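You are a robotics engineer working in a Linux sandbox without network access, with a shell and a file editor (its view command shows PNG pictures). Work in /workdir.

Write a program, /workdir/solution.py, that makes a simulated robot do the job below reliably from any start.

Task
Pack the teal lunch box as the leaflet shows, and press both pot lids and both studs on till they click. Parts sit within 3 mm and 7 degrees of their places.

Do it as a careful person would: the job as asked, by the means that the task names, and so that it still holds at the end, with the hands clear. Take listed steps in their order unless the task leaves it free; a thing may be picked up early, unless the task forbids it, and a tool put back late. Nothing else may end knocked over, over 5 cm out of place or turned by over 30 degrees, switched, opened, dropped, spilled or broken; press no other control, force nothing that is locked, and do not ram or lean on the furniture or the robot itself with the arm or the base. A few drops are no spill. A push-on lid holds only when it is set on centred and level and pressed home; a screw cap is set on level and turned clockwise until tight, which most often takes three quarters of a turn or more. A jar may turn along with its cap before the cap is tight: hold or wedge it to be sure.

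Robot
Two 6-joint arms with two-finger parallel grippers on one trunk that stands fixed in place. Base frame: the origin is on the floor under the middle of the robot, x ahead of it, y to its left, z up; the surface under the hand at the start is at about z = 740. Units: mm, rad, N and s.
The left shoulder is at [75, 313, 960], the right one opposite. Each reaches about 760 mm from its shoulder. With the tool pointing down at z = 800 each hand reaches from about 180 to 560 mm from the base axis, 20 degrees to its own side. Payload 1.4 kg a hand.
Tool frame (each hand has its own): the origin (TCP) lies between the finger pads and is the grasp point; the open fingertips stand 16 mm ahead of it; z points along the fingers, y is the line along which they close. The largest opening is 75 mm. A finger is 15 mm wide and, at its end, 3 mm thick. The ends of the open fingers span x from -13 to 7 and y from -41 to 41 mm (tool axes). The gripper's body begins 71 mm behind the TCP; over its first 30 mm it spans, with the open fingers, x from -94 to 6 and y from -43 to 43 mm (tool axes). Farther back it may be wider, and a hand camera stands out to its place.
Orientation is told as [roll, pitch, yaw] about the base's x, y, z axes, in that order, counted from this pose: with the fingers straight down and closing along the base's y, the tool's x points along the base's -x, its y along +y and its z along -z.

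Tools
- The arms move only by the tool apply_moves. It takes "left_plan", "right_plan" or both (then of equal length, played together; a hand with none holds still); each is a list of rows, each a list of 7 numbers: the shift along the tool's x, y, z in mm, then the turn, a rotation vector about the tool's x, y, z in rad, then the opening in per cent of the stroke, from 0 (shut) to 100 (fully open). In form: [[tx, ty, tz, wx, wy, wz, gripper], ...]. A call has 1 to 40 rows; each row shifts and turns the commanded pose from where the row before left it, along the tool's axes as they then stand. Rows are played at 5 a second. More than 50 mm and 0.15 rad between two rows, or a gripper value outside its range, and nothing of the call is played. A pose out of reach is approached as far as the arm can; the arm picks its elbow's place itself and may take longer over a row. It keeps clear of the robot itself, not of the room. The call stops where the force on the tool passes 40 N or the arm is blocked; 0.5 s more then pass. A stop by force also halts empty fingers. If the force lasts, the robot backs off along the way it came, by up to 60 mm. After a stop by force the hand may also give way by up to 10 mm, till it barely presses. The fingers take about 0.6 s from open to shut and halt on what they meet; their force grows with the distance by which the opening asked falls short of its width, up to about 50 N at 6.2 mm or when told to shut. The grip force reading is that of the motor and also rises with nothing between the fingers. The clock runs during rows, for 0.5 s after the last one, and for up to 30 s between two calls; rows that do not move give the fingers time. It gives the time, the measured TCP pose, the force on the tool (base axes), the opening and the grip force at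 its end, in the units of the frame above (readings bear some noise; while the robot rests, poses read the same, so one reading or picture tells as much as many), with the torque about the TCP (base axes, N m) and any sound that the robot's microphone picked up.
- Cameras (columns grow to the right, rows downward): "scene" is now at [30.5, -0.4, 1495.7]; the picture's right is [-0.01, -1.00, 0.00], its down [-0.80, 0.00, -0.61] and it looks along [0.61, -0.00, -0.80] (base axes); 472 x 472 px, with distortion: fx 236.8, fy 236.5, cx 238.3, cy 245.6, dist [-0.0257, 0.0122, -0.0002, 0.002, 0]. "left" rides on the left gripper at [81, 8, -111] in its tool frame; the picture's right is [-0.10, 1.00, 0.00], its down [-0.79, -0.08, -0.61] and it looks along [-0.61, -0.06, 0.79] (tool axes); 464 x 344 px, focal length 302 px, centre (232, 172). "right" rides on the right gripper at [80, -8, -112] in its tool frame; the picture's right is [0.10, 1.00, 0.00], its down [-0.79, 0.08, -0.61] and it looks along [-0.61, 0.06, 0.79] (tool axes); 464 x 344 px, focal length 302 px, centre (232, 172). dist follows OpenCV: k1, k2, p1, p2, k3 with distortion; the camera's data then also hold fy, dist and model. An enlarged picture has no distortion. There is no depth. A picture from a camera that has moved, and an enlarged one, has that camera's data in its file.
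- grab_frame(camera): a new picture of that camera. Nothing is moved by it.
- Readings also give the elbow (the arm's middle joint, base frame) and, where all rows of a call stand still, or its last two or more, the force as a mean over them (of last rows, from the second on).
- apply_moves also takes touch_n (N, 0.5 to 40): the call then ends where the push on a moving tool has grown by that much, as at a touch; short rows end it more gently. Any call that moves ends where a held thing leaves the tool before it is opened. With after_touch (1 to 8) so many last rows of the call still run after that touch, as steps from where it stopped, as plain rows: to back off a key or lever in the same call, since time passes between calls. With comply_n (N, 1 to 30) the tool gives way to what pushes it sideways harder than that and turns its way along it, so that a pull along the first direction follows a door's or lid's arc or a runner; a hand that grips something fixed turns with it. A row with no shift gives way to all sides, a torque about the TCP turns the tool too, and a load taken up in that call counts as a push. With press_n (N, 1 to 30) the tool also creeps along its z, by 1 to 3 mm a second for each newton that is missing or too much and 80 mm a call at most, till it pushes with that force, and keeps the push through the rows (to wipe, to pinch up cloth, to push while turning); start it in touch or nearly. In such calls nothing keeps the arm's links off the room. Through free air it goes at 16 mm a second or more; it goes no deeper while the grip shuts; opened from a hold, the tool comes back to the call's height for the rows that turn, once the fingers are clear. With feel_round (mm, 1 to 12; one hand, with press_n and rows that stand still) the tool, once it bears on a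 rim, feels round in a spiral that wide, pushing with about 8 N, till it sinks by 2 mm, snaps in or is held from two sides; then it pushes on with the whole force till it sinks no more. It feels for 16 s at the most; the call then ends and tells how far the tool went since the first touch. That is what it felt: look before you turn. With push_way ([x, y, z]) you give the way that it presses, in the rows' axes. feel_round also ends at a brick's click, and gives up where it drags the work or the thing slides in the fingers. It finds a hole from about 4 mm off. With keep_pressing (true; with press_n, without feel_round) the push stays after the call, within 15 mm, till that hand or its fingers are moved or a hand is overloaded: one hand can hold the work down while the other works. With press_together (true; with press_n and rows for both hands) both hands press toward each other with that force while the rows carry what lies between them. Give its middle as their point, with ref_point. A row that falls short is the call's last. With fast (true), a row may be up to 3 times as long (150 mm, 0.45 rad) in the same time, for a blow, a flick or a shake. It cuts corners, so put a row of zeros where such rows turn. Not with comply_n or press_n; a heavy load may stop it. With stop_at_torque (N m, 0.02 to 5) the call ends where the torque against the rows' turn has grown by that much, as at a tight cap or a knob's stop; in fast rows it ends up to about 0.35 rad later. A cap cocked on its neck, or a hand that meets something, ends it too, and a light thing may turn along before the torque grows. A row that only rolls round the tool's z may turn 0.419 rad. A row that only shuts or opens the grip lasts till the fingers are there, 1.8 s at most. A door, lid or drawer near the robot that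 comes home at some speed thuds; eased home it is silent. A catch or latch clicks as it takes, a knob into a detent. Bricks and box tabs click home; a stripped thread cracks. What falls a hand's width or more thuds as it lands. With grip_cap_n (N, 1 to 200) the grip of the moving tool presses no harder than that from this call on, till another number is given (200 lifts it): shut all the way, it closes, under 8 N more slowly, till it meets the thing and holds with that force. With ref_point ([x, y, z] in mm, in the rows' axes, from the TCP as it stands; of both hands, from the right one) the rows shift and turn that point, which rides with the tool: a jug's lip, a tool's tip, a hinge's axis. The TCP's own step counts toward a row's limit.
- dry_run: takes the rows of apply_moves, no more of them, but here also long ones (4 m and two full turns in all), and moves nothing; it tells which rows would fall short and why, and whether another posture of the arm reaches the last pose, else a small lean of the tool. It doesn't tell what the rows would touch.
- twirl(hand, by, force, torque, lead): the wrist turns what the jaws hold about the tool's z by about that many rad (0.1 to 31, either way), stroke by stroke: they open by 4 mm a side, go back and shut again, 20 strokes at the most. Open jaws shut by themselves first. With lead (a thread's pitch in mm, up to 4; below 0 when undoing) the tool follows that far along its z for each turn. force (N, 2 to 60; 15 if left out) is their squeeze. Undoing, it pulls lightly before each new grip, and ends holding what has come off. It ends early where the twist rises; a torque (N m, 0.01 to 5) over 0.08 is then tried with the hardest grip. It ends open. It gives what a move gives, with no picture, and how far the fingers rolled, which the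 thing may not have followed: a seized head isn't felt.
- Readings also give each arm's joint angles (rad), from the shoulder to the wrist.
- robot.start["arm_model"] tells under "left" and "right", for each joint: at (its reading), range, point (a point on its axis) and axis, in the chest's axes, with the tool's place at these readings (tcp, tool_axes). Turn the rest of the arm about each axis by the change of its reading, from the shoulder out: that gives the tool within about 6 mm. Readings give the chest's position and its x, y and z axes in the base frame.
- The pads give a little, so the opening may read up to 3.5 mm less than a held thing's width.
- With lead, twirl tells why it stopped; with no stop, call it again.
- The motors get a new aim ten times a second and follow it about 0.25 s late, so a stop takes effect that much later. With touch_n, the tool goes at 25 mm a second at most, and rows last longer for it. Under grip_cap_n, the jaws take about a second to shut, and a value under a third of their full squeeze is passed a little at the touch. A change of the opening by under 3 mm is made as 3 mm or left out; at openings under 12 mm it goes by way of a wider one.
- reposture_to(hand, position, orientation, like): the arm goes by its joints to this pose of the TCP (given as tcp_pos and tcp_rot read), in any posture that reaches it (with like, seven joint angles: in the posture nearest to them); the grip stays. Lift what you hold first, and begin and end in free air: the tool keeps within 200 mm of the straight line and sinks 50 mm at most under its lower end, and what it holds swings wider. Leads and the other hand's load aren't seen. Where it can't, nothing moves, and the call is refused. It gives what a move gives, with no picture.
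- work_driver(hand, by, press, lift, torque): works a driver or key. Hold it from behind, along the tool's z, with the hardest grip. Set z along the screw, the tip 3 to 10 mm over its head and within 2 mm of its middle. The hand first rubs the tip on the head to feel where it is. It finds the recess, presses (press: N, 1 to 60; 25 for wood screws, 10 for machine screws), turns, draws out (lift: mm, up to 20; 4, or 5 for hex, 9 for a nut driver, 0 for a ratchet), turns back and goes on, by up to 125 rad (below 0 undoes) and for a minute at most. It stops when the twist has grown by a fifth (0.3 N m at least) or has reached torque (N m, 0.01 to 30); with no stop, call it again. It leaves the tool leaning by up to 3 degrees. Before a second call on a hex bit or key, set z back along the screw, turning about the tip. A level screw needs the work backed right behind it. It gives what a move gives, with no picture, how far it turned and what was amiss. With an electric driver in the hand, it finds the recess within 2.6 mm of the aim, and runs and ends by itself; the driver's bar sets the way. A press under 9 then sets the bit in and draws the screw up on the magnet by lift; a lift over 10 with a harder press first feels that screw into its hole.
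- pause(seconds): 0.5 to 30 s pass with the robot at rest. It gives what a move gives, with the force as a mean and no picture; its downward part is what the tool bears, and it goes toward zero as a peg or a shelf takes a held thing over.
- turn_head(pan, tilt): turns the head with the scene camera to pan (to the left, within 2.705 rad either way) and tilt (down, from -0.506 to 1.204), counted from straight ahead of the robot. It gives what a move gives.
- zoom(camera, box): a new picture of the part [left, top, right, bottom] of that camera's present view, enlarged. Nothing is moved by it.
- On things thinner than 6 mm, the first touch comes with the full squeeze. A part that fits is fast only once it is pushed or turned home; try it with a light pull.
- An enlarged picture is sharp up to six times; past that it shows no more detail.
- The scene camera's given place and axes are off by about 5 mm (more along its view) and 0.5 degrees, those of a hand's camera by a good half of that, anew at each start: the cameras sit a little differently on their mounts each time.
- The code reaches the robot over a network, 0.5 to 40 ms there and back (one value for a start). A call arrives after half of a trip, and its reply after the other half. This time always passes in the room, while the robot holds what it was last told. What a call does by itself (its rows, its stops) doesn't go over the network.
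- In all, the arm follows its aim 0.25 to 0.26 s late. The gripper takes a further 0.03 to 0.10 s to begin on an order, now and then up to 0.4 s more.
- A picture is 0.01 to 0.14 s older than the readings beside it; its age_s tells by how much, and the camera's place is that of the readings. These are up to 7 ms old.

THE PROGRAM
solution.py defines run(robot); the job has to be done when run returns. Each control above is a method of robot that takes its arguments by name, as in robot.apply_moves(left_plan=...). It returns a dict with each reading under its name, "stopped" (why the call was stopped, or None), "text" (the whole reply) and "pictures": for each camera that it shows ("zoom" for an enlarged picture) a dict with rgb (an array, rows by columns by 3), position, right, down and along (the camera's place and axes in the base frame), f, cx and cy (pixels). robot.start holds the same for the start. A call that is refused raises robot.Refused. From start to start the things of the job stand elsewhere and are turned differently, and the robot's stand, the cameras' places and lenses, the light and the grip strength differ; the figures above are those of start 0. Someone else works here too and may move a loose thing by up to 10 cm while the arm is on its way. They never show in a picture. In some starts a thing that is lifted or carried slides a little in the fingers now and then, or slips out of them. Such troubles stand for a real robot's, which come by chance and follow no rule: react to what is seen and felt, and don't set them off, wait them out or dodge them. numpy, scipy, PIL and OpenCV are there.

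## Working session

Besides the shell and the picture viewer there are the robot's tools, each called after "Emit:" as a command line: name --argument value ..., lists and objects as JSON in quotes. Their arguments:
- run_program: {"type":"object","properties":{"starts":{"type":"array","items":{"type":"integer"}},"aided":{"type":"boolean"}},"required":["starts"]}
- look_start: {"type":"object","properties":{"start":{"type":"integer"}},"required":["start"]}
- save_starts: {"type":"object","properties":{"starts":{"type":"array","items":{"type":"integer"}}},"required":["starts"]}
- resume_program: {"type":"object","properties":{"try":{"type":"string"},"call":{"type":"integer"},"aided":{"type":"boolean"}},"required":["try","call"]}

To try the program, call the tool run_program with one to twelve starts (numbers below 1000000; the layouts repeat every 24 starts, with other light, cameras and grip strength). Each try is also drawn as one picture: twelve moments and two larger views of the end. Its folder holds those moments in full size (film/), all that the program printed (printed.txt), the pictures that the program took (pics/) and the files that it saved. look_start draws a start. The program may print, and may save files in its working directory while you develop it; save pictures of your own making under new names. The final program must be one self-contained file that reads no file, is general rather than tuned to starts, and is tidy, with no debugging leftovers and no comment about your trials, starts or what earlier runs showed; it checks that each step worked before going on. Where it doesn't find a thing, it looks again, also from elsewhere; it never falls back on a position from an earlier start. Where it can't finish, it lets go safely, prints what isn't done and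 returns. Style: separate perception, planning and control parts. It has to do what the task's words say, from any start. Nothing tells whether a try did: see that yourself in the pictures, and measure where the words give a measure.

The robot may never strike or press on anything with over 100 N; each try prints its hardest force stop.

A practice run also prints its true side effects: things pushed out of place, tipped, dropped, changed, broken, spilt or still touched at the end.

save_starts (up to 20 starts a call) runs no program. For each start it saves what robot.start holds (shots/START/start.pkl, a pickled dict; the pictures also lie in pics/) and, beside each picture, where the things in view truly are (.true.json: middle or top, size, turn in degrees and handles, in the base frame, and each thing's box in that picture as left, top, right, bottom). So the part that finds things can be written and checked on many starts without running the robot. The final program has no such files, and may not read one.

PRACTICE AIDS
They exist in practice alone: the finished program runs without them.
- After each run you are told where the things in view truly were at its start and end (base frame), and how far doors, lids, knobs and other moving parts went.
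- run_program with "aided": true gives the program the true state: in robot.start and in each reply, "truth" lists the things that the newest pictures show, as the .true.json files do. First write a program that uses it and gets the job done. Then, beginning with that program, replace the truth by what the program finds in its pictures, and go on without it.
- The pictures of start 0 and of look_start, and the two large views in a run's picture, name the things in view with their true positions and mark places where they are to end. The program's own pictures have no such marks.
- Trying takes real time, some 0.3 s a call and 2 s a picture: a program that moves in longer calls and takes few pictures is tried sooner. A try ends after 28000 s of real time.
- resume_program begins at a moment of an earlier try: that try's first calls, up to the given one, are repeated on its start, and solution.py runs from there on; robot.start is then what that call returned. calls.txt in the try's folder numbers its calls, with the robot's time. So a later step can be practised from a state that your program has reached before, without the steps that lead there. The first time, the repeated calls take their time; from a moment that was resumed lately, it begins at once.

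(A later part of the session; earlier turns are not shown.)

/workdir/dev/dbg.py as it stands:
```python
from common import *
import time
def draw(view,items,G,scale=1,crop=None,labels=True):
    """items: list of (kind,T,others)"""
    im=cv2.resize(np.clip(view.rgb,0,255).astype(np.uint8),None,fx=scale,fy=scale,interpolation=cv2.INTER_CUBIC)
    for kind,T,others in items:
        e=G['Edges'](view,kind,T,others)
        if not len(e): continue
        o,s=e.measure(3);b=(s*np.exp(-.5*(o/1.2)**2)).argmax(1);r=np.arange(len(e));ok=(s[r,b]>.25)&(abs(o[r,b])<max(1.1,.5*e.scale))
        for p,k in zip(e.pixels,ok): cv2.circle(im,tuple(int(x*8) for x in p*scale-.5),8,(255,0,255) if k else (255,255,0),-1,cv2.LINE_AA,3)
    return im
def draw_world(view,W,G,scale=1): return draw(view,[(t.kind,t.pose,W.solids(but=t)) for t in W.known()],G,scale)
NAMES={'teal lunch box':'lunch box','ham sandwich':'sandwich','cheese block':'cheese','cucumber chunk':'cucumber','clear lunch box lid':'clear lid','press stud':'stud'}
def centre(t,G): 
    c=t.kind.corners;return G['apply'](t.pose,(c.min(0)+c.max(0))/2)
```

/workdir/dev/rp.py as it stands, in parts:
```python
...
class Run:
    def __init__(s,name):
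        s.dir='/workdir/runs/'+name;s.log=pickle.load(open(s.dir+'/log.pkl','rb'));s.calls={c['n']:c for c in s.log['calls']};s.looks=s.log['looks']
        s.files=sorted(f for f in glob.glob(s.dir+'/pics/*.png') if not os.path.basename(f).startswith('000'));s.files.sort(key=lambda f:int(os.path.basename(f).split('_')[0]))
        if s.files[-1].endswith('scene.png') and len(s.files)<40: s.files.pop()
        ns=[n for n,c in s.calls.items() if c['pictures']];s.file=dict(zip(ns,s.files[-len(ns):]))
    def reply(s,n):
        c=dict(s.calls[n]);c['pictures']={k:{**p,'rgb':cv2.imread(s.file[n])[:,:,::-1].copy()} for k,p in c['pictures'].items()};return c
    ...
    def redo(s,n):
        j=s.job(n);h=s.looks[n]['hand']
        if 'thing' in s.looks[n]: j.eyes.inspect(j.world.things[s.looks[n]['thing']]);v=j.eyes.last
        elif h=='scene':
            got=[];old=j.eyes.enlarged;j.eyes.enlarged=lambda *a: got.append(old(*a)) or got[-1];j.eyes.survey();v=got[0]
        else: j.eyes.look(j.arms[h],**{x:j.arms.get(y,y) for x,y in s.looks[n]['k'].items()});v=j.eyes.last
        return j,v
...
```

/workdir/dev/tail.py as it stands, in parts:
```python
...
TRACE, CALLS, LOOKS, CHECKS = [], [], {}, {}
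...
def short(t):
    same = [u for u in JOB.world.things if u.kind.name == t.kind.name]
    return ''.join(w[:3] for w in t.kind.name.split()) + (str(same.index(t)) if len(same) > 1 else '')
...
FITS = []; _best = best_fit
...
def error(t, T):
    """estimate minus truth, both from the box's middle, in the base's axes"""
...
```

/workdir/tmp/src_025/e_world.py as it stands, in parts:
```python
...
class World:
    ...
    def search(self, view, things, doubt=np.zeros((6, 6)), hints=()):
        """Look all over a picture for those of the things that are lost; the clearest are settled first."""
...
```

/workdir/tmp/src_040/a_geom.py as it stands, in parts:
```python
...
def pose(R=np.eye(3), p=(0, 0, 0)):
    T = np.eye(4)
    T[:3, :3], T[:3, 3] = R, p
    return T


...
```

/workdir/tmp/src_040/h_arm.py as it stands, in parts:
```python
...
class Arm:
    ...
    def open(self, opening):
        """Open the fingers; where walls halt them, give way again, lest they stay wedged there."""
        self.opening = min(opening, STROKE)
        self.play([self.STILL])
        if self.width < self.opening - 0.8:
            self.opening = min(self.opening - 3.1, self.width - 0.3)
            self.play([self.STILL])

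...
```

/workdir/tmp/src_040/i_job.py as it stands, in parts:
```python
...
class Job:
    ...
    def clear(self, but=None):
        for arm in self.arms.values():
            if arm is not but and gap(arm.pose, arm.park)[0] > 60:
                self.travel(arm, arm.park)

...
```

View /workdir/tmp/a.png

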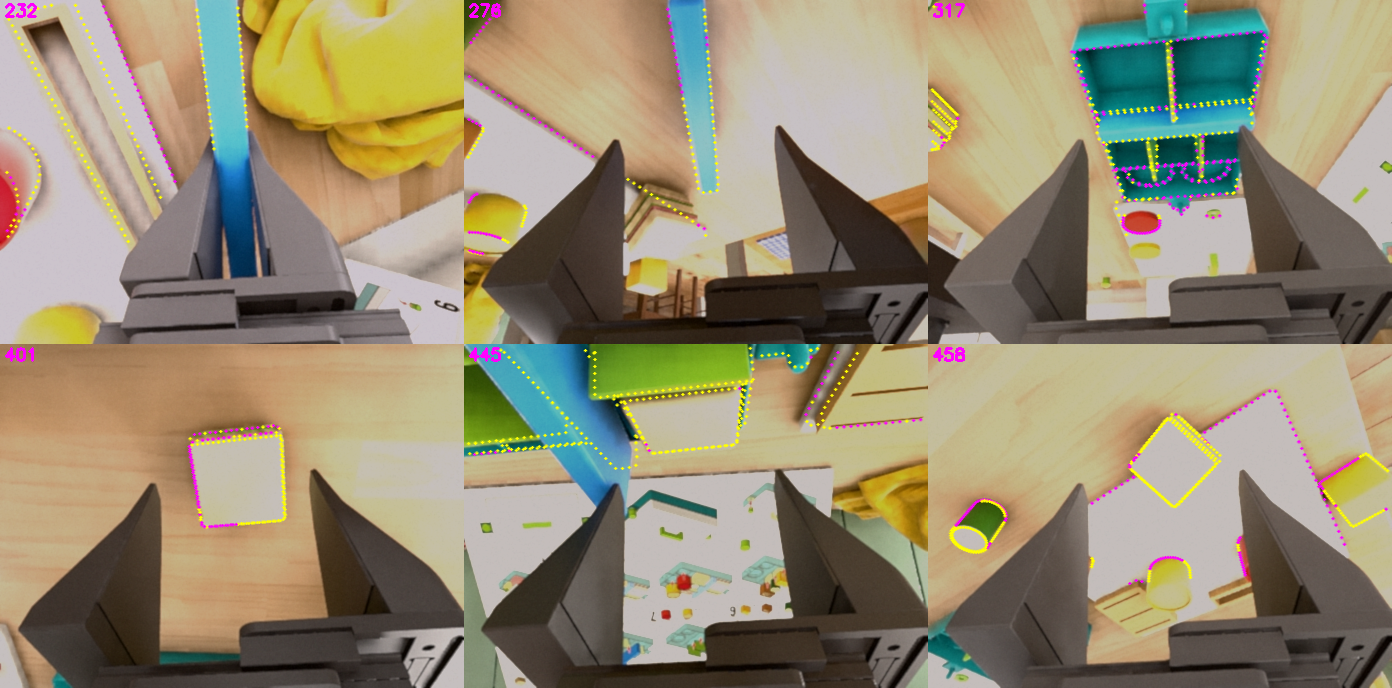

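```bash
cd /workdir/dev; export OMP_NUM_THREADS=1; python3 rp.py 040_start134 232 276 317 401 38 458 raw; grep -n "def table_tint" -A14 ../src/*.py; cat > ex.py <<'E'
"""exposure of every camera in all runs: tint used and clipped share"""
from rp import *
rows=[]
for d in sorted(glob.glob('/workdir/runs/0[234][0-9]_*')):
    name=os.path.basename(d)
    if int(name[:3])<26 or not os.path.exists(d+'/log.pkl'): continue
    try: R=Run(name)
    except Exception as e: continue
    if not R.looks: continue
    S=R.looks[max(R.looks)]['state']['tints'];out=[]
    for cam in ('scene','left','right'):
        ns=[n for n,l in R.looks.items() if l['hand']==cam][:6]
        if not S[cam] or not ns: out.append(' '*26);continue
        clip=np.mean([(list(R.reply(n)['pictures'].values())[0]['rgb'].max(2)>=250).mean() for n in ns if n in R.file])
        out.append('%3d %3d %3d clip%3d%% n%3d'%(*np.median(S[cam],axis=0),clip*100,len(S[cam])))
    print(name.ljust(13),' | '.join(out))
E
python3 ex.py
```

```text
../src/e_world.py:486:def table_tint(rgb):
../src/e_world.py-487-    """The colour of the table in a picture that shows much of it, or None."""
../src/e_world.py-488-    pixels = np.float32(rgb[::4, ::4])
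../src/e_world.py-489-    hue, saturation, value = cv2.split(cv2.cvtColor(pixels / 255, cv2.COLOR_RGB2HSV))
../src/e_world.py-490-    wooden = (hue > 15) & (hue < 46) & (saturation > 0.27) & (saturation < 0.68) & (value > 0.3)
../src/e_world.py-491-    return np.median(pixels[wooden], axis=0) if wooden.mean() > 0.08 else None
../src/e_world.py-492-
../src/e_world.py-493-
../src/e_world.py-494-def given_pose(picture):
../src/e_world.py-495-    R = Rotation.from_matrix(np.array([picture["right"], picture["down"], picture["along"]]).T).as_matrix()
../src/e_world.py-496-    return pose(R, picture["position"])
../src/e_world.py-497-
../src/e_world.py-498-
../src/e_world.py-499-def stitch(tiles):
../src/e_world.py-500-    """One picture from enlarged parts of a camera's view."""
026_start48                              |                            |                           
026_start49                              |                            |                           
026_start50                              |                            |                           
026_start51                              |                            |                           
026_start52                              |                            |                           
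026_start53                              |                            |                           
026_start54                              |                            |                           
026_start55                              |                            |                           
026_start56                              |                            |                           
026_start57                              |                            |                           
026_start58                              |                            |                           
026_start59                              |                            |                           
027_start12   168 131  95 clip  0% n 21 | 198 156 116 clip  0% n 76 | 224 173 129 clip 12% n 31
027_start13   113  85  53 clip  0% n 17 | 197 163 121 clip  4% n 66 | 166 128  94 clip  0% n 21
027_start14   181 145 107 clip  3% n 21 | 204 164 121 clip 11% n 77 | 156 122  89 clip  0% n 20
027_start15   146 120  86 clip  0% n 34 | 200 164 119 clip  4% n122 | 156 123  88 clip  0% n 63
028_start15   146 120  85 clip  0% n 18 | 196 163 119 clip  0% n 70 | 180 143 105 clip  0% n 15
029_start16   160 119  84 clip  0% n 17 | 186 155 115 clip  1% n 69 | 173 141 107 clip  1% n 12
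029_start17   149 107  68 clip  0% n 20 | 212 162 113 clip  8% n 72 | 209 160 114 clip  8% n 47
029_start18   151 116  77 clip  0% n 33 | 186 153 113 clip  0% n 56 | 178 138  99 clip  1% n 22
029_start19   175 139  99 clip  0% n 43 | 200 166 119 clip  2% n 46 | 181 149 111 clip  1% n  3
031_start18   151 116  78 clip  2% n  8 | 175 142 100 clip  0% n 23 | 186 147 106 clip  2% n 15
032_start19   176 140  99 clip  0% n 19 | 200 165 119 clip  2% n 75 | 178 146 108 clip  0% n 21
032_start20   180 147 109 clip  2% n 18 | 142 105  77 clip  0% n 63 | 176 140 100 clip  0% n 22
032_start21   120  90  52 clip  0% n 20 | 176 133  90 clip  5% n 64 | 186 151 104 clip  6% n 43
032_start22   142 111  76 clip  0% n 17 | 180 143 108 clip  0% n 65 | 144 117  92 clip  0% n 15
033_start12   171 134  97 clip  0% n  4 | 189 148 108 clip  0% n 19 | 224 174 129 clip  7% n  3
033_start13   115  86  55 clip  0% n  4 | 197 163 120 clip  5% n 19 | 164 130  97 clip  0% n  3
033_start15   145 118  84 clip  0% n  4 | 192 160 118 clip  4% n 17 | 182 147 111 clip  0% n  3
033_start20   177 144 106 clip  2% n  4 | 135 101  70 clip  0% n 17 | 189 152 114 clip  0% n  3
034_start60   147 121  92 clip  0% n 46 | 194 157 122 clip  4% n234 | 175 144 111 clip  0% n 76
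034_start63   169 137 103 clip  2% n 42 | 189 156 123 clip  0% n103 | 169 141 108 clip  2% n 52
034_start64   148 121  87 clip  0% n 25 | 196 166 120 clip  0% n 72 | 160 132  97 clip  0% n 31
034_start71   172 140 105 clip  6% n 21 | 206 170 128 clip  7% n 72 | 217 167 125 clip 18% n 23
035_start72   176 140 109 clip  0% n 33 | 221 183 141 clip  2% n 83 | 189 157 116 clip  2% n 15
035_start77   160 134 100 clip  0% n 37 | 187 150 109 clip  5% n 86 | 171 136 100 clip  1% n 66
035_start80   132 103  66 clip  0% n 23 | 183 144 100 clip  3% n 87 | 143 113  79 clip  0% n 45
035_start81   140 107  71 clip  0% n 21 | 187 147 102 clip  2% n 68 | 165 126  86 clip  0% n 30
036_start100                             |                            |                           
036_start101                             |                            |                           
036_start102                             |                            |                           
036_start103                             |                            |                           
036_start104                             |                            |                           
036_start105                             |                            |                           
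036_start106                             |                            |                           
036_start107                             |                            |                           
036_start96                              |                            |                           
036_start97                              |                            |                           
036_start98                              |                            |                           
036_start99                              |                            |                           
037_start108  125  96  65 clip  0% n  3 | 175 138  98 clip  0% n  8 | 176 141 102 clip  1% n  6
037_start109  146 114  80 clip  1% n  2 | 217 171 127 clip  7% n  6 | 204 161 111 clip  3% n  3
037_start110  166 135  96 clip  3% n  2 | 170 131  92 clip  0% n  4 | 207 167 119 clip  7% n  3
037_start111  144 113  76 clip  0% n  2 | 211 166 117 clip 11% n  5 | 182 144 105 clip  0% n  3
037_start112  124  93  66 clip  0% n  2 | 190 147 106 clip  0% n  5 | 159 130 103 clip  0% n  3
037_start113  182 141  94 clip  0% n  2 | 181 139  94 clip  2% n  5 | 180 140  96 clip  0% n  4
037_start114  147 114  76 clip  0% n  2 | 180 146 103 clip  3% n  4 | 188 145  99 clip  0% n  3
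037_start115  186 144 101 clip  1% n  3 | 177 133  92 clip  0% n  6 | 208 161 114 clip  5% n  4
037_start72   175 139 107 clip  0% n  2 | 216 180 141 clip  0% n  5 | 195 163 129 clip  4% n  3
037_start80   127  98  63 clip  0% n  2 | 180 141  99 clip  3% n  6 | 147 116  81 clip  0% n  3
038_start114  142 109  70 clip  0% n 26 | 184 150 103 clip  2% n 75 | 181 145 100 clip  5% n 51
038_start115  186 144 100 clip  0% n 20 | 178 135  93 clip  0% n 85 | 203 153 107 clip  5% n 27
038_start77   162 136 101 clip  0% n 19 | 188 151 109 clip  3% n 68 | 172 137 101 clip  1% n 37
038_start80   133 103  67 clip  0% n 18 | 181 142  99 clip  3% n 72 | 142 112  77 clip  0% n 16
039_start121  120  92  53 clip  0% n 23 | 153 119  79 clip  1% n 76 | 162 124  83 clip  1% n 52
039_start122  150 115  77 clip  0% n 22 | 179 145 106 clip  3% n 86 | 154 120  85 clip  0% n 15
039_start123  170 132  93 clip  0% n 18 | 177 135  99 clip  0% n 79 | 176 140 102 clip  0% n 21
039_start124  143 113  80 clip  0% n 22 | 196 157 119 clip  0% n 70 | 179 138  99 clip  2% n 22
039_start126  189 147 106 clip  0% n 20 | 229 182 132 clip 28% n 78 | 210 165 122 clip  7% n 19
039_start127  161 135 102 clip  0% n 21 | 195 167 124 clip  1% n 77 | 166 136 103 clip  0% n 19
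040_start130  139 105  68 clip  0% n 17 | 191 153 109 clip  0% n 72 | 213 146  95 clip  7% n 19
040_start131  176 143 111 clip  0% n 18 | 203 167 127 clip  1% n 77 | 165 138 109 clip  5% n 25
040_start133  148 120  95 clip  0% n 18 | 138 119  93 clip  2% n 22 | 173 145 117 clip  1% n 16
040_start134  156 124  89 clip  0% n 18 | 233 188 136 clip 38% n 82 | 180 146 108 clip  2% n 17
040_start137  180 145 107 clip  0% n 20 | 224 186 140 clip  4% n 63 | 218 181 140 clip  7% n 38
040_start140  128 104  74 clip  0% n 20 | 105  84  61 clip  0% n 87 | 171 142 106 clip  0% n 22
040_start141  150 123  91 clip  0% n 19 | 192 157 114 clip  5% n 62 | 194 157 118 clip  3% n 29
040_start142  130 103  69 clip  0% n 19 | 167 135  95 clip  1% n 72 | 149 119  83 clip  0% n 16
```

View /workdir/tmp/a.png

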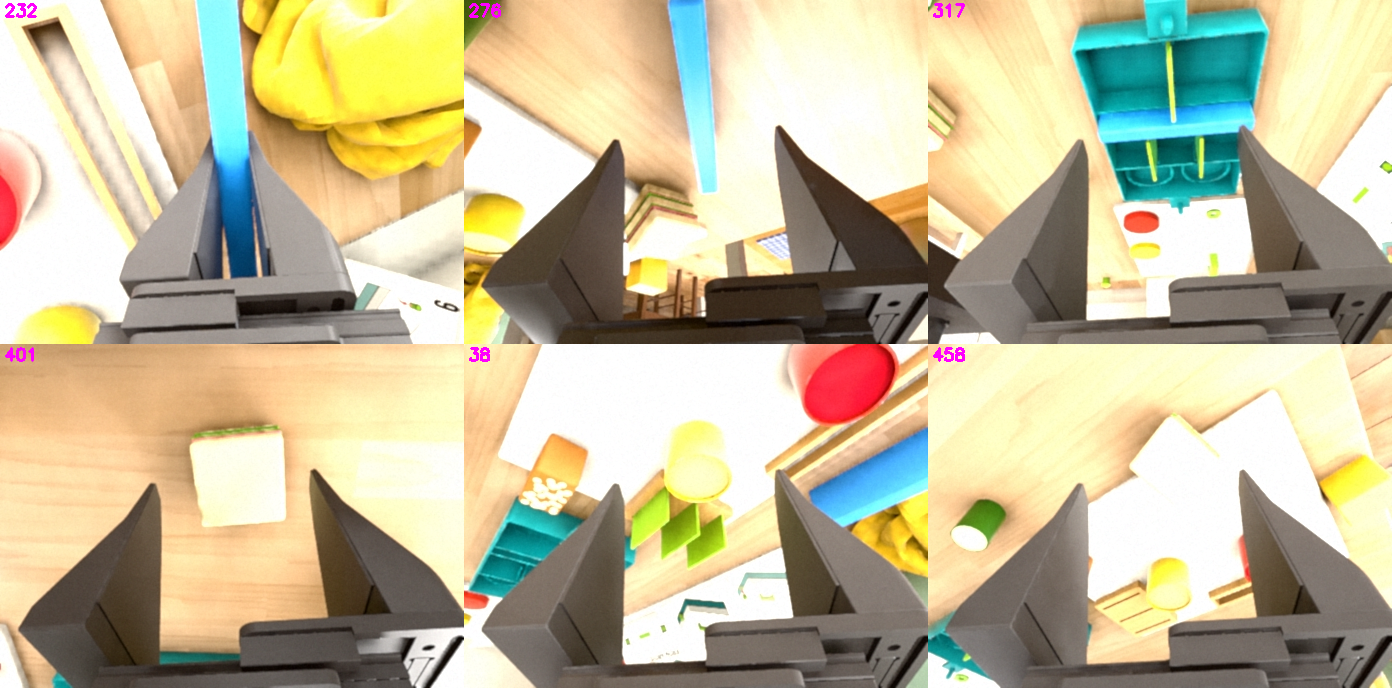

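```bash
cd /workdir; sed -n 1,485p src/e_world.py; grep -n "likeness(" src/*.py | cut -c1-170
```

```text
# ----------------------------------------------------------------------------------------------
# Perception: where the things and the cameras are
# ----------------------------------------------------------------------------------------------

def spread_of(shifts, turns):
    """A covariance of nudges from deviations in mm and degrees, each one number or three."""
    return np.diag(np.r_[np.ones(3) * shifts, np.ones(3) * np.radians(turns)] ** 2)


def lever(arm):
    """How a nudge about one point moves a pose that lies at arm from it."""
    A = np.eye(6)
    A[:3, 3:] = np.cross(arm, np.eye(3))
    return A


def slant(T):
    """By how many degrees a pose is off having one of its axes upright."""
    return np.degrees(np.arccos(min(np.abs(T[2, :3]).max(), 1.0)))


def levelled(T):
    """T turned the least so that one of its axes is upright."""
    axis = T[:3, np.abs(T[2, :3]).argmax()]
    return pose(turn_onto(axis * np.sign(axis[2]), EZ) @ T[:3, :3], T[:3, 3])


LYING_FLAT = spread_of((5, 5, 0.05), (0.03, 0.03, 8))  # the box and the boards tell where the table's top is
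LET_GO = spread_of((1.5, 1.5, 0.4), (0.6, 0.6, 2.5))
LYING_LEVEL = spread_of((5, 5, 0.3), (0.3, 0.3, 8))
LYING_ANYHOW = spread_of((5, 5, 3), 10)
LEANING = spread_of((5, 5, 1), (2.5, 2.5, 8))
OFFERED = spread_of(4, 2)
SEATED = spread_of((2, 2, 0.4), (3, 3, 2))
NEARLY_SEATED = spread_of((3, 3, 0.7), 3)
PERCHED = spread_of(6, 12)
JOGGED = spread_of((1, 1, 0.005), (0.003, 0.003, 0.7))  # what may happen to a thing between two looks


class Mount:
    """What is known of the errors in a camera's given place: their mean and their covariance."""

    def __init__(self, spread, state=np.zeros(6)):
        self.state, self.spread = self.untaught = state, spread
        self.given = np.eye(4)

    def forget(self):
        self.state, self.spread = self.untaught

    def camera(self, state):
        return nudged(self.given, state)

    def jacobian(self, state):
        here = self.camera(state)
        return np.array([difference(self.camera(state + 1e-5 * e), here) / 1e-5 for e in np.eye(len(state))]).T


class ArmMount(Mount):
    """How an arm's true pose differs from its readings.

    The state has six numbers each for the joints' zeros, their give under load, the place of the arm's base,
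    and a remainder at the tool that changes from place to place.
    """

    REMAINDER = spread_of(0.8, 0.25)

    def __init__(self, hand, eye):
        zeros, give = np.array([0.02, 0.02, 0.03, 0.06, 0.06, 0.06]), np.array([1e-4, 0.001, 0.003, 0.01, 0.015, 1e-4])
        super().__init__(block_diag(np.diag(zeros ** 2), np.diag(give ** 2), spread_of(10, 0.4), self.REMAINDER),
                         np.r_[0, 0.01, -0.03, 0, 0, 0, 0, 0, 0.008, 0.013, 0.048, np.zeros(13)])
        self.kinematics, self.eye, self.q = Kinematics(hand), eye, np.zeros(6)  # eye: the camera's pose on the tool
        self.eye_spread = spread_of(3.0, 0.3)

    def errors(self, state, q):
        return state[:6] + state[6:12] * self.kinematics.torques(q)

    def frame(self, state):
        return nudged(pose(p=self.kinematics.base), state[12:18]) @ pose(p=-self.kinematics.base)

    def tool(self, q, state=None):
        """The tool's true pose when the joints read q."""
        state = self.state if state is None else state
        return nudged(self.frame(state) @ self.kinematics.chain(q + self.errors(state, q))[0], state[18:])

    def joints(self, T):
        """What the joints read when the tool is truly at T."""
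        q = self.kinematics.joints(inverse(self.frame(self.state)) @ nudged(T, -self.state[18:]))
        return q - self.errors(self.state, q - self.errors(self.state, q))

    def reading(self, T):
        """The pose that the robot reports when the tool is truly at T, or as near to it as the joints allow."""
        return self.kinematics.chain(self.joints(T).clip(Kinematics.LOW + 0.02, Kinematics.HIGH - 0.02))[0]

    def ease(self, poses):
        q = self.kinematics.joints(inverse(self.frame(self.state)) @ poses)
        return np.minimum(self.kinematics.ease(q - self.errors(self.state, HOME)), self.kinematics.ease(q) + 0.4)

    def camera(self, state):
        return self.tool(self.q, state) @ self.eye

    def jacobian(self, state):
        T, points, axes = self.kinematics.chain(self.q + self.errors(state, self.q))
        eye = apply(T, self.eye[:3, 3])
        joints = np.c_[np.cross(axes, eye - points), axes].T
        return np.hstack([joints, joints * self.kinematics.torques(self.q),
                          lever(eye - self.kinematics.base), lever(eye - T[:3, 3])])

    def arrive(self, q):
        """Take a new posture; the farther it is from the last, the less of the remainder holds."""
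        distance, angle = gap(self.tool(q), self.tool(self.q))
        kept = np.exp(-(distance / 150) ** 2 - (angle / 30) ** 2 - 0.005)
        fade = np.r_[np.ones(18), np.full(6, kept)]
        self.q, self.state, self.spread = q, self.state * fade, self.spread * np.outer(fade, fade)
        self.spread[18:, 18:] += (1 - kept ** 2) * self.REMAINDER


@dataclass(eq=False)
class Thing:
    kind: Kind
    pose: np.ndarray = None  # None while its place is not known
    spread: np.ndarray = None  # of its pose; while it is held, of its grip about the pads
    packed: np.ndarray = None  # its pose in the box, once it counts as a part of that
    grip: np.ndarray = None  # its pose in the tool, while it is held
    width: float = 0.0  # between the fingers
    handled: bool = False
    doubtful: bool = False  # found with a poor fit, and not yet borne out by a nearer look
    clicked: bool = False  # heard to snap home
    spot: np.ndarray = None  # on the table, where it was lost
    refuted: tuple = ()  # places where it was believed to be, and was not

    def __str__(self):
        return self.kind.name

    @property
    def rests(self):
        return self.kind.rests if self.kind.topples or self.handled else self.kind.rests[:1]

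    @property
    def may_tip(self):
        """Whether it may be carried or put down otherwise than upright."""
        return self.kind.topples or self.pose[2, 2] < 0.5

    def lose(self, near):
        self.spot, self.pose, self.grip = np.r_[near[:2, 3], TABLE + 15], None, None

    def refute(self):
        self.refuted, self.pose = (*self.refuted, self.pose[:3, 3]), None

    def odds(self, point):
        """A handicap for a place that was refuted, or is far from where the thing got away."""
        strays = 220 if self.kind.sides == ROUND else 120
        distance = np.linalg.norm(point - self.spot) if self.handled and self.spot is not None else 0
        refutals = sum(np.linalg.norm(point - place) < 25 for place in self.refuted)
        return -0.15 * (np.clip(distance / strays - 1, 0, 1) + refutals)


class Guess(NamedTuple):
    pose: np.ndarray
    spread: np.ndarray
    credit: float = 0.0  # how much worse it may fit than a pose that nothing speaks for
    holder: Thing = None  # what it would sit in


class Terrain:
    """The height of convex pieces over the table, on three maps with ever wider margins."""

    MARGINS, CORNER, SHAPE = (0, 3, 8), np.float32([-60, -850]), (1000, 1700)
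    TILTS = np.radians([(a, b, 0) for a in range(-30, 31, 3) for b in range(-30, 31, 3)])

    def __init__(self, pieces=()):
        self.maps = np.full((len(self.MARGINS), *self.SHAPE), TABLE, np.float32)
        for corners in sorted(pieces, key=lambda piece: piece[:, 2].max()):
            hull, top = cv2.convexHull(np.int32((corners[:, :2] - self.CORNER)[:, ::-1] * 8)), corners[:, 2].max()
            for heights, margin in zip(self.maps, self.MARGINS):
                cv2.fillConvexPoly(heights, hull, float(top), shift=3)
                cv2.polylines(heights, [hull], True, float(top), max(2 * margin - 1, 1), shift=3)

    def clearance(self, points, maps=(-1,)):
        """How far each set of points is above each of those maps."""
        rows, columns = (np.clip(np.int32(points[..., k] - self.CORNER[k] + 0.5), 0, self.SHAPE[k] - 1) for k in (0, 1))
        cells = rows * self.SHAPE[1] + columns
        return [(points[..., 2] - self.maps[k].take(cells)).min(axis=-1) for k in maps]

    def leaning(self, kind, T):
        """The pose in which a thing rests if it hangs over an edge there; T as it is, where there is none."""
        turns = Rotation.from_rotvec(self.TILTS).as_matrix() @ T[:3, :3]
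        clearance, = self.clearance(np.float32(T[:3, 3] + kind.skin @ turns.transpose(0, 2, 1)), (0,))
        best = (clearance + 9 * np.linalg.norm(self.TILTS, axis=1)).argmax()
        return pose(turns[best], T[:3, 3] - clearance[best] * EZ)

    def perches(self, kind, T, eye):
        """The poses on the line of sight in which a thing just rests on what is under it, the nearest to T first."""
        points, steps = apply(T, kind.skin), np.arange(-130.0, 110)[:, None] * unit(T[:3, 3] - eye)
        points[:, :2] -= 3 * unit(points[:, :2] - T[:2, 3])  # it may stand close by a wall
        above = self.clearance(np.float32(points + steps[:, None]), (0,))[0] > 0
        return [shift(*step) @ T for step in sorted(steps[1:][above[:-1] & ~above[1:]], key=np.linalg.norm)] or [T]


@dataclass(eq=False)
class Sighting:
    thing: Thing
    fit: Fit
    camera: np.ndarray  # the camera's pose that the fit took for granted


def reconcile(mount, sightings):
    """The mount's state and spread, and the pose and spread of each sighted thing, that agree best."""
    state, stiffness = mount.state, np.linalg.inv(mount.spread)
    priors = [s.thing.spread + JOGGED for s in sightings]
    for last in (False, False, True):
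        camera, J = mount.camera(state), mount.jacobian(state)
        normal, slope, terms = stiffness.copy(), stiffness @ (state - mount.state), []
        for s, prior in zip(sightings, priors):
            seen = camera @ inverse(s.camera) @ s.fit.pose
            ray = seen[:3, 3] - camera[:3, 3]
            slack = prior + spread_of(0.15, 0.15) + np.outer(*[np.r_[0.003 * ray, 0, 0, 0]] * 2)
            gain = np.linalg.inv(np.eye(6) + s.fit.information @ slack)
            B, W = lever(ray) @ J, gain @ s.fit.information
            force = W @ difference(seen, s.thing.pose) + gain @ s.fit.pull
            normal, slope = normal + B.T @ W @ B, slope + B.T @ force
            terms.append((B, W, force, slack))
        spread = np.linalg.inv(normal)
        step = -spread @ slope
        state, places = state + step, []
        for k, (B, W, force, slack) in enumerate(terms):
            prior, force = priors[k], force + W @ B @ step
            carried = prior @ W @ B
            places.append((nudged(sightings[k].thing.pose, prior @ force),
                           prior - prior @ W @ prior + carried @ spread @ carried.T))
            if force @ slack @ force > 30 and not last:  # too far off to be an error of measurement: it has moved
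                priors[k] = prior + LYING_FLAT
    return state, spread, places


class World:
    """All things of the job, and the means to find them in a picture and to follow them."""

    COUNTS = ((BOX, 1), (FOOD_BOARD, 1), (LID_BOARD, 1), (CLEAR_LID, 1), (ICE_PACK, 1), (DIVIDER, 3),
              (RED_POT, 1), (YELLOW_POT, 1), (RED_LID, 1), (YELLOW_LID, 1), (FLAPJACK, 1), (CUCUMBER, 1),
              (SANDWICH, 2), (CHEESE, 1), (STUD, 2))

    def __init__(self):
        self.things = [Thing(kind) for kind, count in self.COUNTS for _ in range(count)]
        self.box, self.boards, self.fixtures = self.things[0], self.things[1:3], self.things[:3]

    def loose(self, kind=None):
        """The things, or those of a kind, that are neither packed nor held."""
        return [thing for thing in self.things
                if thing.packed is None and thing.grip is None and kind in (None, thing.kind)]

    def known(self, but=None):
        return [thing for thing in self.loose() if thing.pose is not None and thing is not but]

    def lost(self):
        return [thing for thing in self.loose() if thing.pose is None]

    def forget(self):
        for thing in self.things:
            thing.pose = None

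    def pack(self, thing):
        """From now on the thing is seen and avoided as a part of the box."""
        thing.packed = inverse(self.box.pose) @ thing.pose
        self.assemble()

    def unpack(self, thing):
        thing.pose, thing.spread, thing.packed = self.box.pose @ thing.packed, LET_GO, None
        self.assemble()

    def assemble(self):
        self.box.kind = BOX.joined([(thing.kind, thing.packed) for thing in self.things if thing.packed is not None])

    def solids(self, but=None):
        return [item for thing in self.known(but) for item in placed_solids(thing.kind, thing.pose)]

    def terrain(self, but=None, more=()):
        return Terrain([*(apply(T, solid.corners) for T, solid, _ in self.solids(but)), *more])

    @property
    def middle(self):
        """The point of the table that lies midway between the boards, as far as that is known."""
        places = [thing.pose[:2, 3] + offset for thing, offset in zip(self.fixtures, ((25, 0), (0, -315), (0, 315)))
                  if thing.pose is not None]
        return np.r_[np.median(places, axis=0) if places else (510, 50), 0]

    def ground(self, point, margin=0.0):
        """The height of the table, the board or the box's floor at a point."""
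        for thing, height in ((self.box, FLOOR), *((board, BOARD) for board in self.boards)):
            if thing.pose is not None:
                if (np.abs(apply(inverse(thing.pose), point)[:2]) < np.array(thing.kind.size[:2]) / 2 + margin).all():
                    return TABLE + height
        return TABLE

    def follow(self, view, mount, things):
        """Refine the things' places and the camera's from a picture. Gives the fit of each thing."""
        sightings, fits, state, spread = [], {}, mount.state, mount.spread
        for thing in things:
            view.pose = mount.camera(state)
            A = lever(thing.pose[:3, 3] - view.eye) @ mount.jacobian(state)
            doubt = thing.spread + 4 * JOGGED + A @ spread @ A.T
            tries = int(np.clip(np.sqrt(np.trace(doubt[:3, :3])) - 3, 2, 40))
            others = self.solids(but=thing)
            fit = best_fit(view, thing.kind, thing.pose, doubt, others, tries)
            if fit.count > 50 and fit.quality < 0.6 and thing not in self.boards:
                pushed = best_fit(view, thing.kind, thing.pose, doubt + LYING_FLAT, others, 6)
                if pushed.sound and pushed.support > fit.support + 0.12 * fit.count:
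                    fit, thing.spread = pushed, thing.spread + LYING_FLAT
            fits[thing] = fit
            if fit.sound:
                sightings.append(Sighting(thing, fit, view.pose))
                state, spread, places = reconcile(mount, sightings)
        if sightings:
            mount.state, mount.spread = state, spread
            for sighting, place in zip(sightings, places):
                sighting.thing.pose, sighting.thing.spread = place
        view.pose = mount.camera(state)
        return fits

    def on_table(self, points, margin=0.0):
        half = 680 if self.box.pose is None else 600
        return (np.abs(points[..., 0] - 440) < 310 + margin) & (np.abs(points[..., 1] - self.middle[1]) < half + margin)

    def overlaps(self, kind, T, but=()):
        """Whether a thing in that pose would be well inside another."""
        middle = kind.corners.mean(axis=0)
        core = apply(T, middle + np.vstack([share * (kind.corners - middle) for share in (0, 0.4, 0.75)]))
        return any(solid.distance(apply(inverse(other.pose), core)).min() < -1.0
                   for other in self.known() if other not in but for solid, _ in other.kind.solids)

    def free_seats(self, thing):
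        """Guesses for a thing in the places that are made for it."""
        found = [Guess(board.pose @ seat, SEATED, 0.25, board) for board in self.boards if board.pose is not None
                 for kind, seat in board.kind.seats if kind is thing.kind]
        packed = [other.packed for other in self.things if other.packed is not None and other.kind is thing.kind]
        for seat in LEAFLET if self.box.pose is not None else ():
            if seat.kind is thing.kind and all(gap(T, seat.place)[0] > 15 for T in packed):
                T = self.box.pose @ seat.place
                fell_there = thing.spot is not None and np.linalg.norm((T[:3, 3] - thing.spot)[:2]) < 50
                found.append(Guess(T, NEARLY_SEATED, 0.05 if fell_there and seat.base is None else -0.1, self.box))
        return found


class Search:
    """Looks all over one picture for lost things."""

    TUMBLES = [pose(R) for R in Rotation.random(200, random_state=0).as_matrix()]

    def __init__(self, world, view, doubt=np.zeros((6, 6)), hints=()):
        self.world, self.view, self.doubt, self.hints = world, view, doubt, list(hints)
        size = view.rgb.shape[1::-1]
        spots = view.at_level(np.mgrid[3:size[0]:6, 3:size[1]:6].T, TABLE + 15)
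        hidden = (first_met(view, view.screens, spots.reshape(-1, 3))[1] < 1).reshape(spots.shape[:2])
        self.region, self.hidden = (cv2.resize(np.float32(mask), size) > 0.5
                                    for mask in (world.on_table(spots, 40), hidden))
        self.rgb = cv2.GaussianBlur(view.rgb, (0, 0), 0.7)

    def find(self, things):
        """Give places to those of the things that are lost and show, beginning with what others lie on."""
        self.settle([thing for thing in things if thing in self.world.fixtures])
        self.settle([thing for thing in things if thing not in self.world.fixtures])

    def settle(self, things):
        """Place the clearest things first."""
        plain = {}
        for needed, tries in ((0.8, 0), (0.58, 4), (0.5, 4)):
            offers, further = {}, {}
            while lost := {thing.kind: thing for thing in reversed(things) if thing.pose is None}:
                for kind, thing in lost.items():
                    if kind not in plain:
                        plain[kind] = self.hints + self.world.free_seats(thing) + self.plain_guesses(thing)
                        plain[kind] += self.lid_guesses() if thing is self.world.box else []
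                    if kind not in further:
                        thorough = needed < (0.55 if thing.spot is None else 0.8)
                        further[kind] = self.further_guesses(thing) if thorough else []
                    if kind not in offers:
                        offers[kind] = self.seek(thing, plain[kind] + further[kind], tries)
                thing = lost[max(offers, key=lambda kind: offers[kind][0])]
                if offers[thing.kind][0] < needed:
                    break
                score, thing.pose, thing.spread = offers[thing.kind]
                thing.doubtful = score < 0.75
                if thing.kind.topples or thing.spot is not None:
                    thing.pose = right_way_round(self.view, thing.kind, thing.pose, self.world.solids(but=thing))
                offers = {kind: offer for kind, offer in offers.items()
                          if gap(offer[1], thing.pose)[0] > kind.radius + thing.kind.radius}

    def matches(self, thing, colours):
        """The best matches of a resting thing with the blobs of those colours, as (score, pose, patch)."""
        world, hidden, fixed = self.world, self.hidden, thing in self.world.fixtures
        for other in world.things:
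            T = other.pose
            if other.packed is not None:
                T = None if world.box.pose is None else world.box.pose @ other.packed
            if T is not None and other.grip is None and (fixed or other not in world.fixtures):
                hidden = hidden | (silhouette(self.view, other.kind, T, hidden.shape) > 0)
        evidence = np.float32(np.where(hidden, 0.4, self.region * likeness(self.rgb, colours)))
        patches = [Patch(self.view, thing.kind, evidence, *blob) for blob in blobs_of(self.view, thing.kind, evidence)]
        ground = world.ground if not fixed and thing.packed is None else lambda _: TABLE + RIM * (not fixed)
        found = [(score, T, patch) for patch in patches
                 for score, T in patch.resting(thing.rests, ground) if world.on_table(T[:3, 3])]
        return sorted(found, key=lambda match: -match[0])[:4 + 6 * len(world.loose(thing.kind))]

    def plain_guesses(self, thing):
        """Guesses for the thing lying level, or with one side on the edge of a board."""
        found, world = [], self.world
        boards = Terrain(apply(board.pose, LID_BOARD.corners) for board in world.boards if board.pose is not None)
        for _, T, _ in self.matches(thing, thing.kind.colours):
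            credit = 0.15 if thing in world.fixtures else thing.kind.odds(T)  # what lies on them hides some edges
            low, high = (world.ground(T[:3, 3], way * thing.kind.radius) for way in (-1, 1))
            if thing in world.fixtures or low == high:
                found.append(Guess(T, LYING_LEVEL, credit))
                continue
            ray = T[:3, 3] - self.view.eye
            below, midway, above = (shift(*ray * (thing.kind.standing(T, level) - T)[2, 3] / ray[2]) @ T
                                    for level in (low, (low + high) / 2, high))
            leaning = boards.leaning(thing.kind, midway)
            found += [Guess(above, LYING_LEVEL, credit)] if world.ground(above[:3, 3], 4) == high else []
            found += [Guess(below, LYING_LEVEL, credit)] if world.ground(below[:3, 3]) == low else []
            found += [Guess(leaning, LEANING, credit - 0.03)] if slant(leaning) > 2 else []
        return found

    def lid_guesses(self):
        """Guesses for the box from its lid, once that dims its colour."""
        return [Guess(T @ turned @ inverse(lid.packed), LYING_LEVEL, 0.15)
                for lid in self.world.things if lid.kind is CLEAR_LID and lid.packed is not None
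                for _, T, _ in self.matches(lid, lid.kind.colours) if T[2, 2] > 0.5 for turned in lid.kind.symmetries]

    def further_guesses(self, thing):
        """Guesses by the colour of the thing's main piece alone, and for it lying anyhow on other things."""
        matches = self.matches(thing, thing.kind.outlines[0][1])
        found = [Guess(T, LYING_LEVEL, thing.kind.odds(T)) for _, T, _ in matches]
        if thing.kind.topples or thing.handled:
            matches = sorted(matches + self.matches(thing, thing.kind.colours), key=lambda match: -match[0])
            patches, terrain = list(dict.fromkeys(patch for *_, patch in matches))[:4], self.world.terrain()
            tumbled = [match for patch in patches for match in patch.best(self.TUMBLES, self.world.ground, 3)]
            for _, T, *_ in matches[:5] + sorted(tumbled, key=lambda match: -match[0])[:6]:
                found += [Guess(perch, PERCHED, min(thing.kind.odds(T), -0.1) - 0.04)
                          for perch in terrain.perches(thing.kind, T, self.view.eye)[:3]]
        return found

    def seek(self, thing, guesses, tries):
        """The best that comes of the guesses, as its score, pose and spread."""
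        world, kind, best = self.world, thing.kind, (0.0, np.eye(4), None)
        others, terrain = world.solids(), None if thing in world.fixtures else world.terrain()
        doubt = self.doubt + spread_of((1.5 * tries, 1.5 * tries, 0), 0)

        def fitted(T, spread):
            """The fit from a guess, and its spread. A thing's apparent size tells little of its distance."""
            fit = best_fit(self.view, kind, T, spread + doubt, others, tries)
            if fit.quality > 0.3:
                spread_after = np.linalg.inv(np.linalg.inv(spread) + 0.05 * fit.information)
                if spread is PERCHED or spread is LYING_ANYHOW:
                    ray = np.r_[0.012 * (fit.pose[:3, 3] - self.view.eye), 0, 0, 0]
                    step = difference(terrain.perches(kind, fit.pose, self.view.eye)[0], fit.pose)
                    fit.pose = nudged(fit.pose, step * (ray @ ray) / (ray @ ray + 9 + 0.1 * step @ step))
                    spread_after += np.outer(ray, ray)
                return fit, spread_after
            return fit, spread

        for guess, spread, credit, holder in guesses:
            near = [holder] if terrain else world.things[len(world.fixtures):]  # what it may well enclose or lie in
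            if world.overlaps(kind, guess, near + world.boards):
                continue
            fit, after = fitted(guess, spread)
            score = fit.quality + credit * (fit.quality > 0.45 or fit.sound)
            if terrain and spread is LYING_LEVEL and (0.15 if tries else 0.45) < fit.quality < 0.7:
                askew, askew_after = fitted(guess, LYING_ANYHOW)
                if askew.quality - 0.2 > max(fit.quality, score):
                    fit, after, spread = askew, askew_after, LYING_ANYHOW
                    score = fit.quality + min(credit, 0) - 0.04 - 0.005 * slant(fit.pose)
            if kind is FOOD_BOARD:  # its bare outline also fits the other board
                score -= max(fit_outline(self.view, LID_BOARD, fit.pose, JOGGED, others).quality - fit.quality, 0)
            if kind is STUD and fit.sound:  # its outline is much the same from all sides
                score += 0.3 * marked(self.view, kind, fit.pose, others)
            if not thing.handled:  # it leans on a board's edge at the most
                score -= 0.012 * max(slant(fit.pose) - 24, 0)
            score += thing.odds(fit.pose[:3, 3])
            but = near + world.boards * (spread is not LYING_LEVEL)
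            if score > max(best[0], 0.3) and not world.overlaps(kind, fit.pose, but):
                best = score, fit.pose, after
            if best[0] > 0.92 and terrain:
                break
        return best


src/d_vision.py:32:def likeness(rgb, colours):
src/d_vision.py:210:            inside = likeness(inner[rows], colour)
src/d_vision.py:211:            outside = likeness(outer[rows], colour.replace("bread", "crumb"))  # shaded wood is like bread
src/d_vision.py:290:    return 0.75 - likeness(rgb, "brown").mean()
src/e_world.py:396:        evidence = np.float32(np.where(hidden, 0.4, self.region * likeness(self.rgb, colours)))
```

```bash
cd /workdir/dev; export OMP_NUM_THREADS=1; cat > hb.py <<'E'
"""hb.py TAG RUN..: replay all hand looks; keep quality and error of each fit -> tmp/hb_TAG_RUN.pkl"""
from rp import *
for name in sys.argv[2:]:
    R=Run(name);rows={}
    for n,l in R.looks.items():
        if l['hand']=='scene' or n not in R.file: continue
        TRACE.clear();TRACE.append('');FITS.clear();j,v=R.redo(n)
        for t,f in j.eyes.fits.items():
            if f.count>25:
                m=re.search(r'ERR\[(.*)\]',error(t,t.pose)) if t not in j.world.fixtures and j.world.box in j.eyes.fits and j.eyes.fits[j.world.box].count>200 else None
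                rows[n,short(t)]=(t.kind.name,l['hand'],f.quality*100,np.linalg.norm(np.array(m[1].split(),float)[:2]) if m else np.nan)
        a=j.arms[l['hand']];m=re.search(r'held\[\w+ ([\d/]+)',' '.join(TRACE))
        if a.load is not None and m:
            e=re.search(r'ERR\[(.*)\]',error(a.load,a.pose@a.load.grip))
            rows[n,'held']=('held '+a.load.kind.name,l['hand'],max(map(int,m[1].split('/'))),np.linalg.norm(np.array(e[1].split(),float)[:2]) if e and j.world.box in j.eyes.fits and j.eyes.fits[j.world.box].count>200 else np.nan)
    pickle.dump(rows,open(f'../tmp/hb_{sys.argv[1]}_{name}.pkl','wb'))
E
cat > hc.py <<'E'
"""hc.py TAGA TAGB RUN.."""
import sys,pickle,numpy as np,warnings
warnings.simplefilter('ignore')
for name in sys.argv[3:]:
    A,B=[pickle.load(open(f'../tmp/hb_{t}_{name}.pkl','rb')) for t in sys.argv[1:3]];K={}
    for k in A:
        if k in B: K.setdefault(A[k][0],[]).append(A[k][2:]+B[k][2:])
    out=[]
    for k,v in sorted(K.items()):
        v=np.array(v);m=np.nanmean(v,0)
        if abs(m[0]-m[2])>1.5 or abs(m[1]-m[3])>.1: out.append(f'{k}({len(v)}) {m[0]:.0f}>{m[2]:.0f} lo{(v[:,0]<42).sum()}>{(v[:,2]<42).sum()}'+(f' e{m[1]:.1f}>{m[3]:.1f}' if m[1]==m[1] else ''))
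    print(name,'; '.join(out))
E
time (python3 hb.py a 040_start134 040_start141 034_start71 & python3 hb.py a 039_start126 040_start137 040_start131; wait)
python3 - <<'E'
from rp import *
R=Run('040_start134')
for n,pts in ((232,[(222,30),(228,120),(235,200),(20,330),(60,325),(15,170),(100,100)]),(276,[(225,30),(238,150),(200,245),(30,225),(300,100)]),(317,[(240,125),(240,110),(243,60),(200,35)]),(401,[(238,135),(260,160),(150,100),(330,120)]),(38,[(235,100),(235,125),(95,120),(400,40),(420,140)]),(458,[(245,110),(290,170),(150,100),(50,195),(430,140),(240,240)])):
    p=R.reply(n)['pictures'].popitem()[1]['rgb'];print(n,[tuple(int(x) for x in p[v-1:v+2,u-1:u+2].mean((0,1))) for u,v in pts])
E
```

```text
232 [(141, 253, 253), (126, 254, 254), (9, 109, 176), (254, 254, 195), (254, 254, 65), (254, 165, 144), (254, 254, 214)]
276 [(86, 216, 254), (179, 254, 253), (254, 253, 251), (254, 254, 54), (253, 254, 248)]
317 [(82, 230, 251), (37, 139, 192), (196, 228, 110), (49, 230, 226)]
401 [(254, 254, 227), (254, 254, 238), (235, 187, 133), (254, 249, 189)]
38 [(254, 254, 163), (254, 254, 201), (254, 209, 100), (254, 30, 61), (86, 200, 254)]
458 [(254, 254, 254), (254, 254, 254), (252, 241, 180), (254, 255, 254), (253, 253, 87), (253, 254, 169)]
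real	1m56.721s
user	3m32.036s
sys	0m0.538s
```

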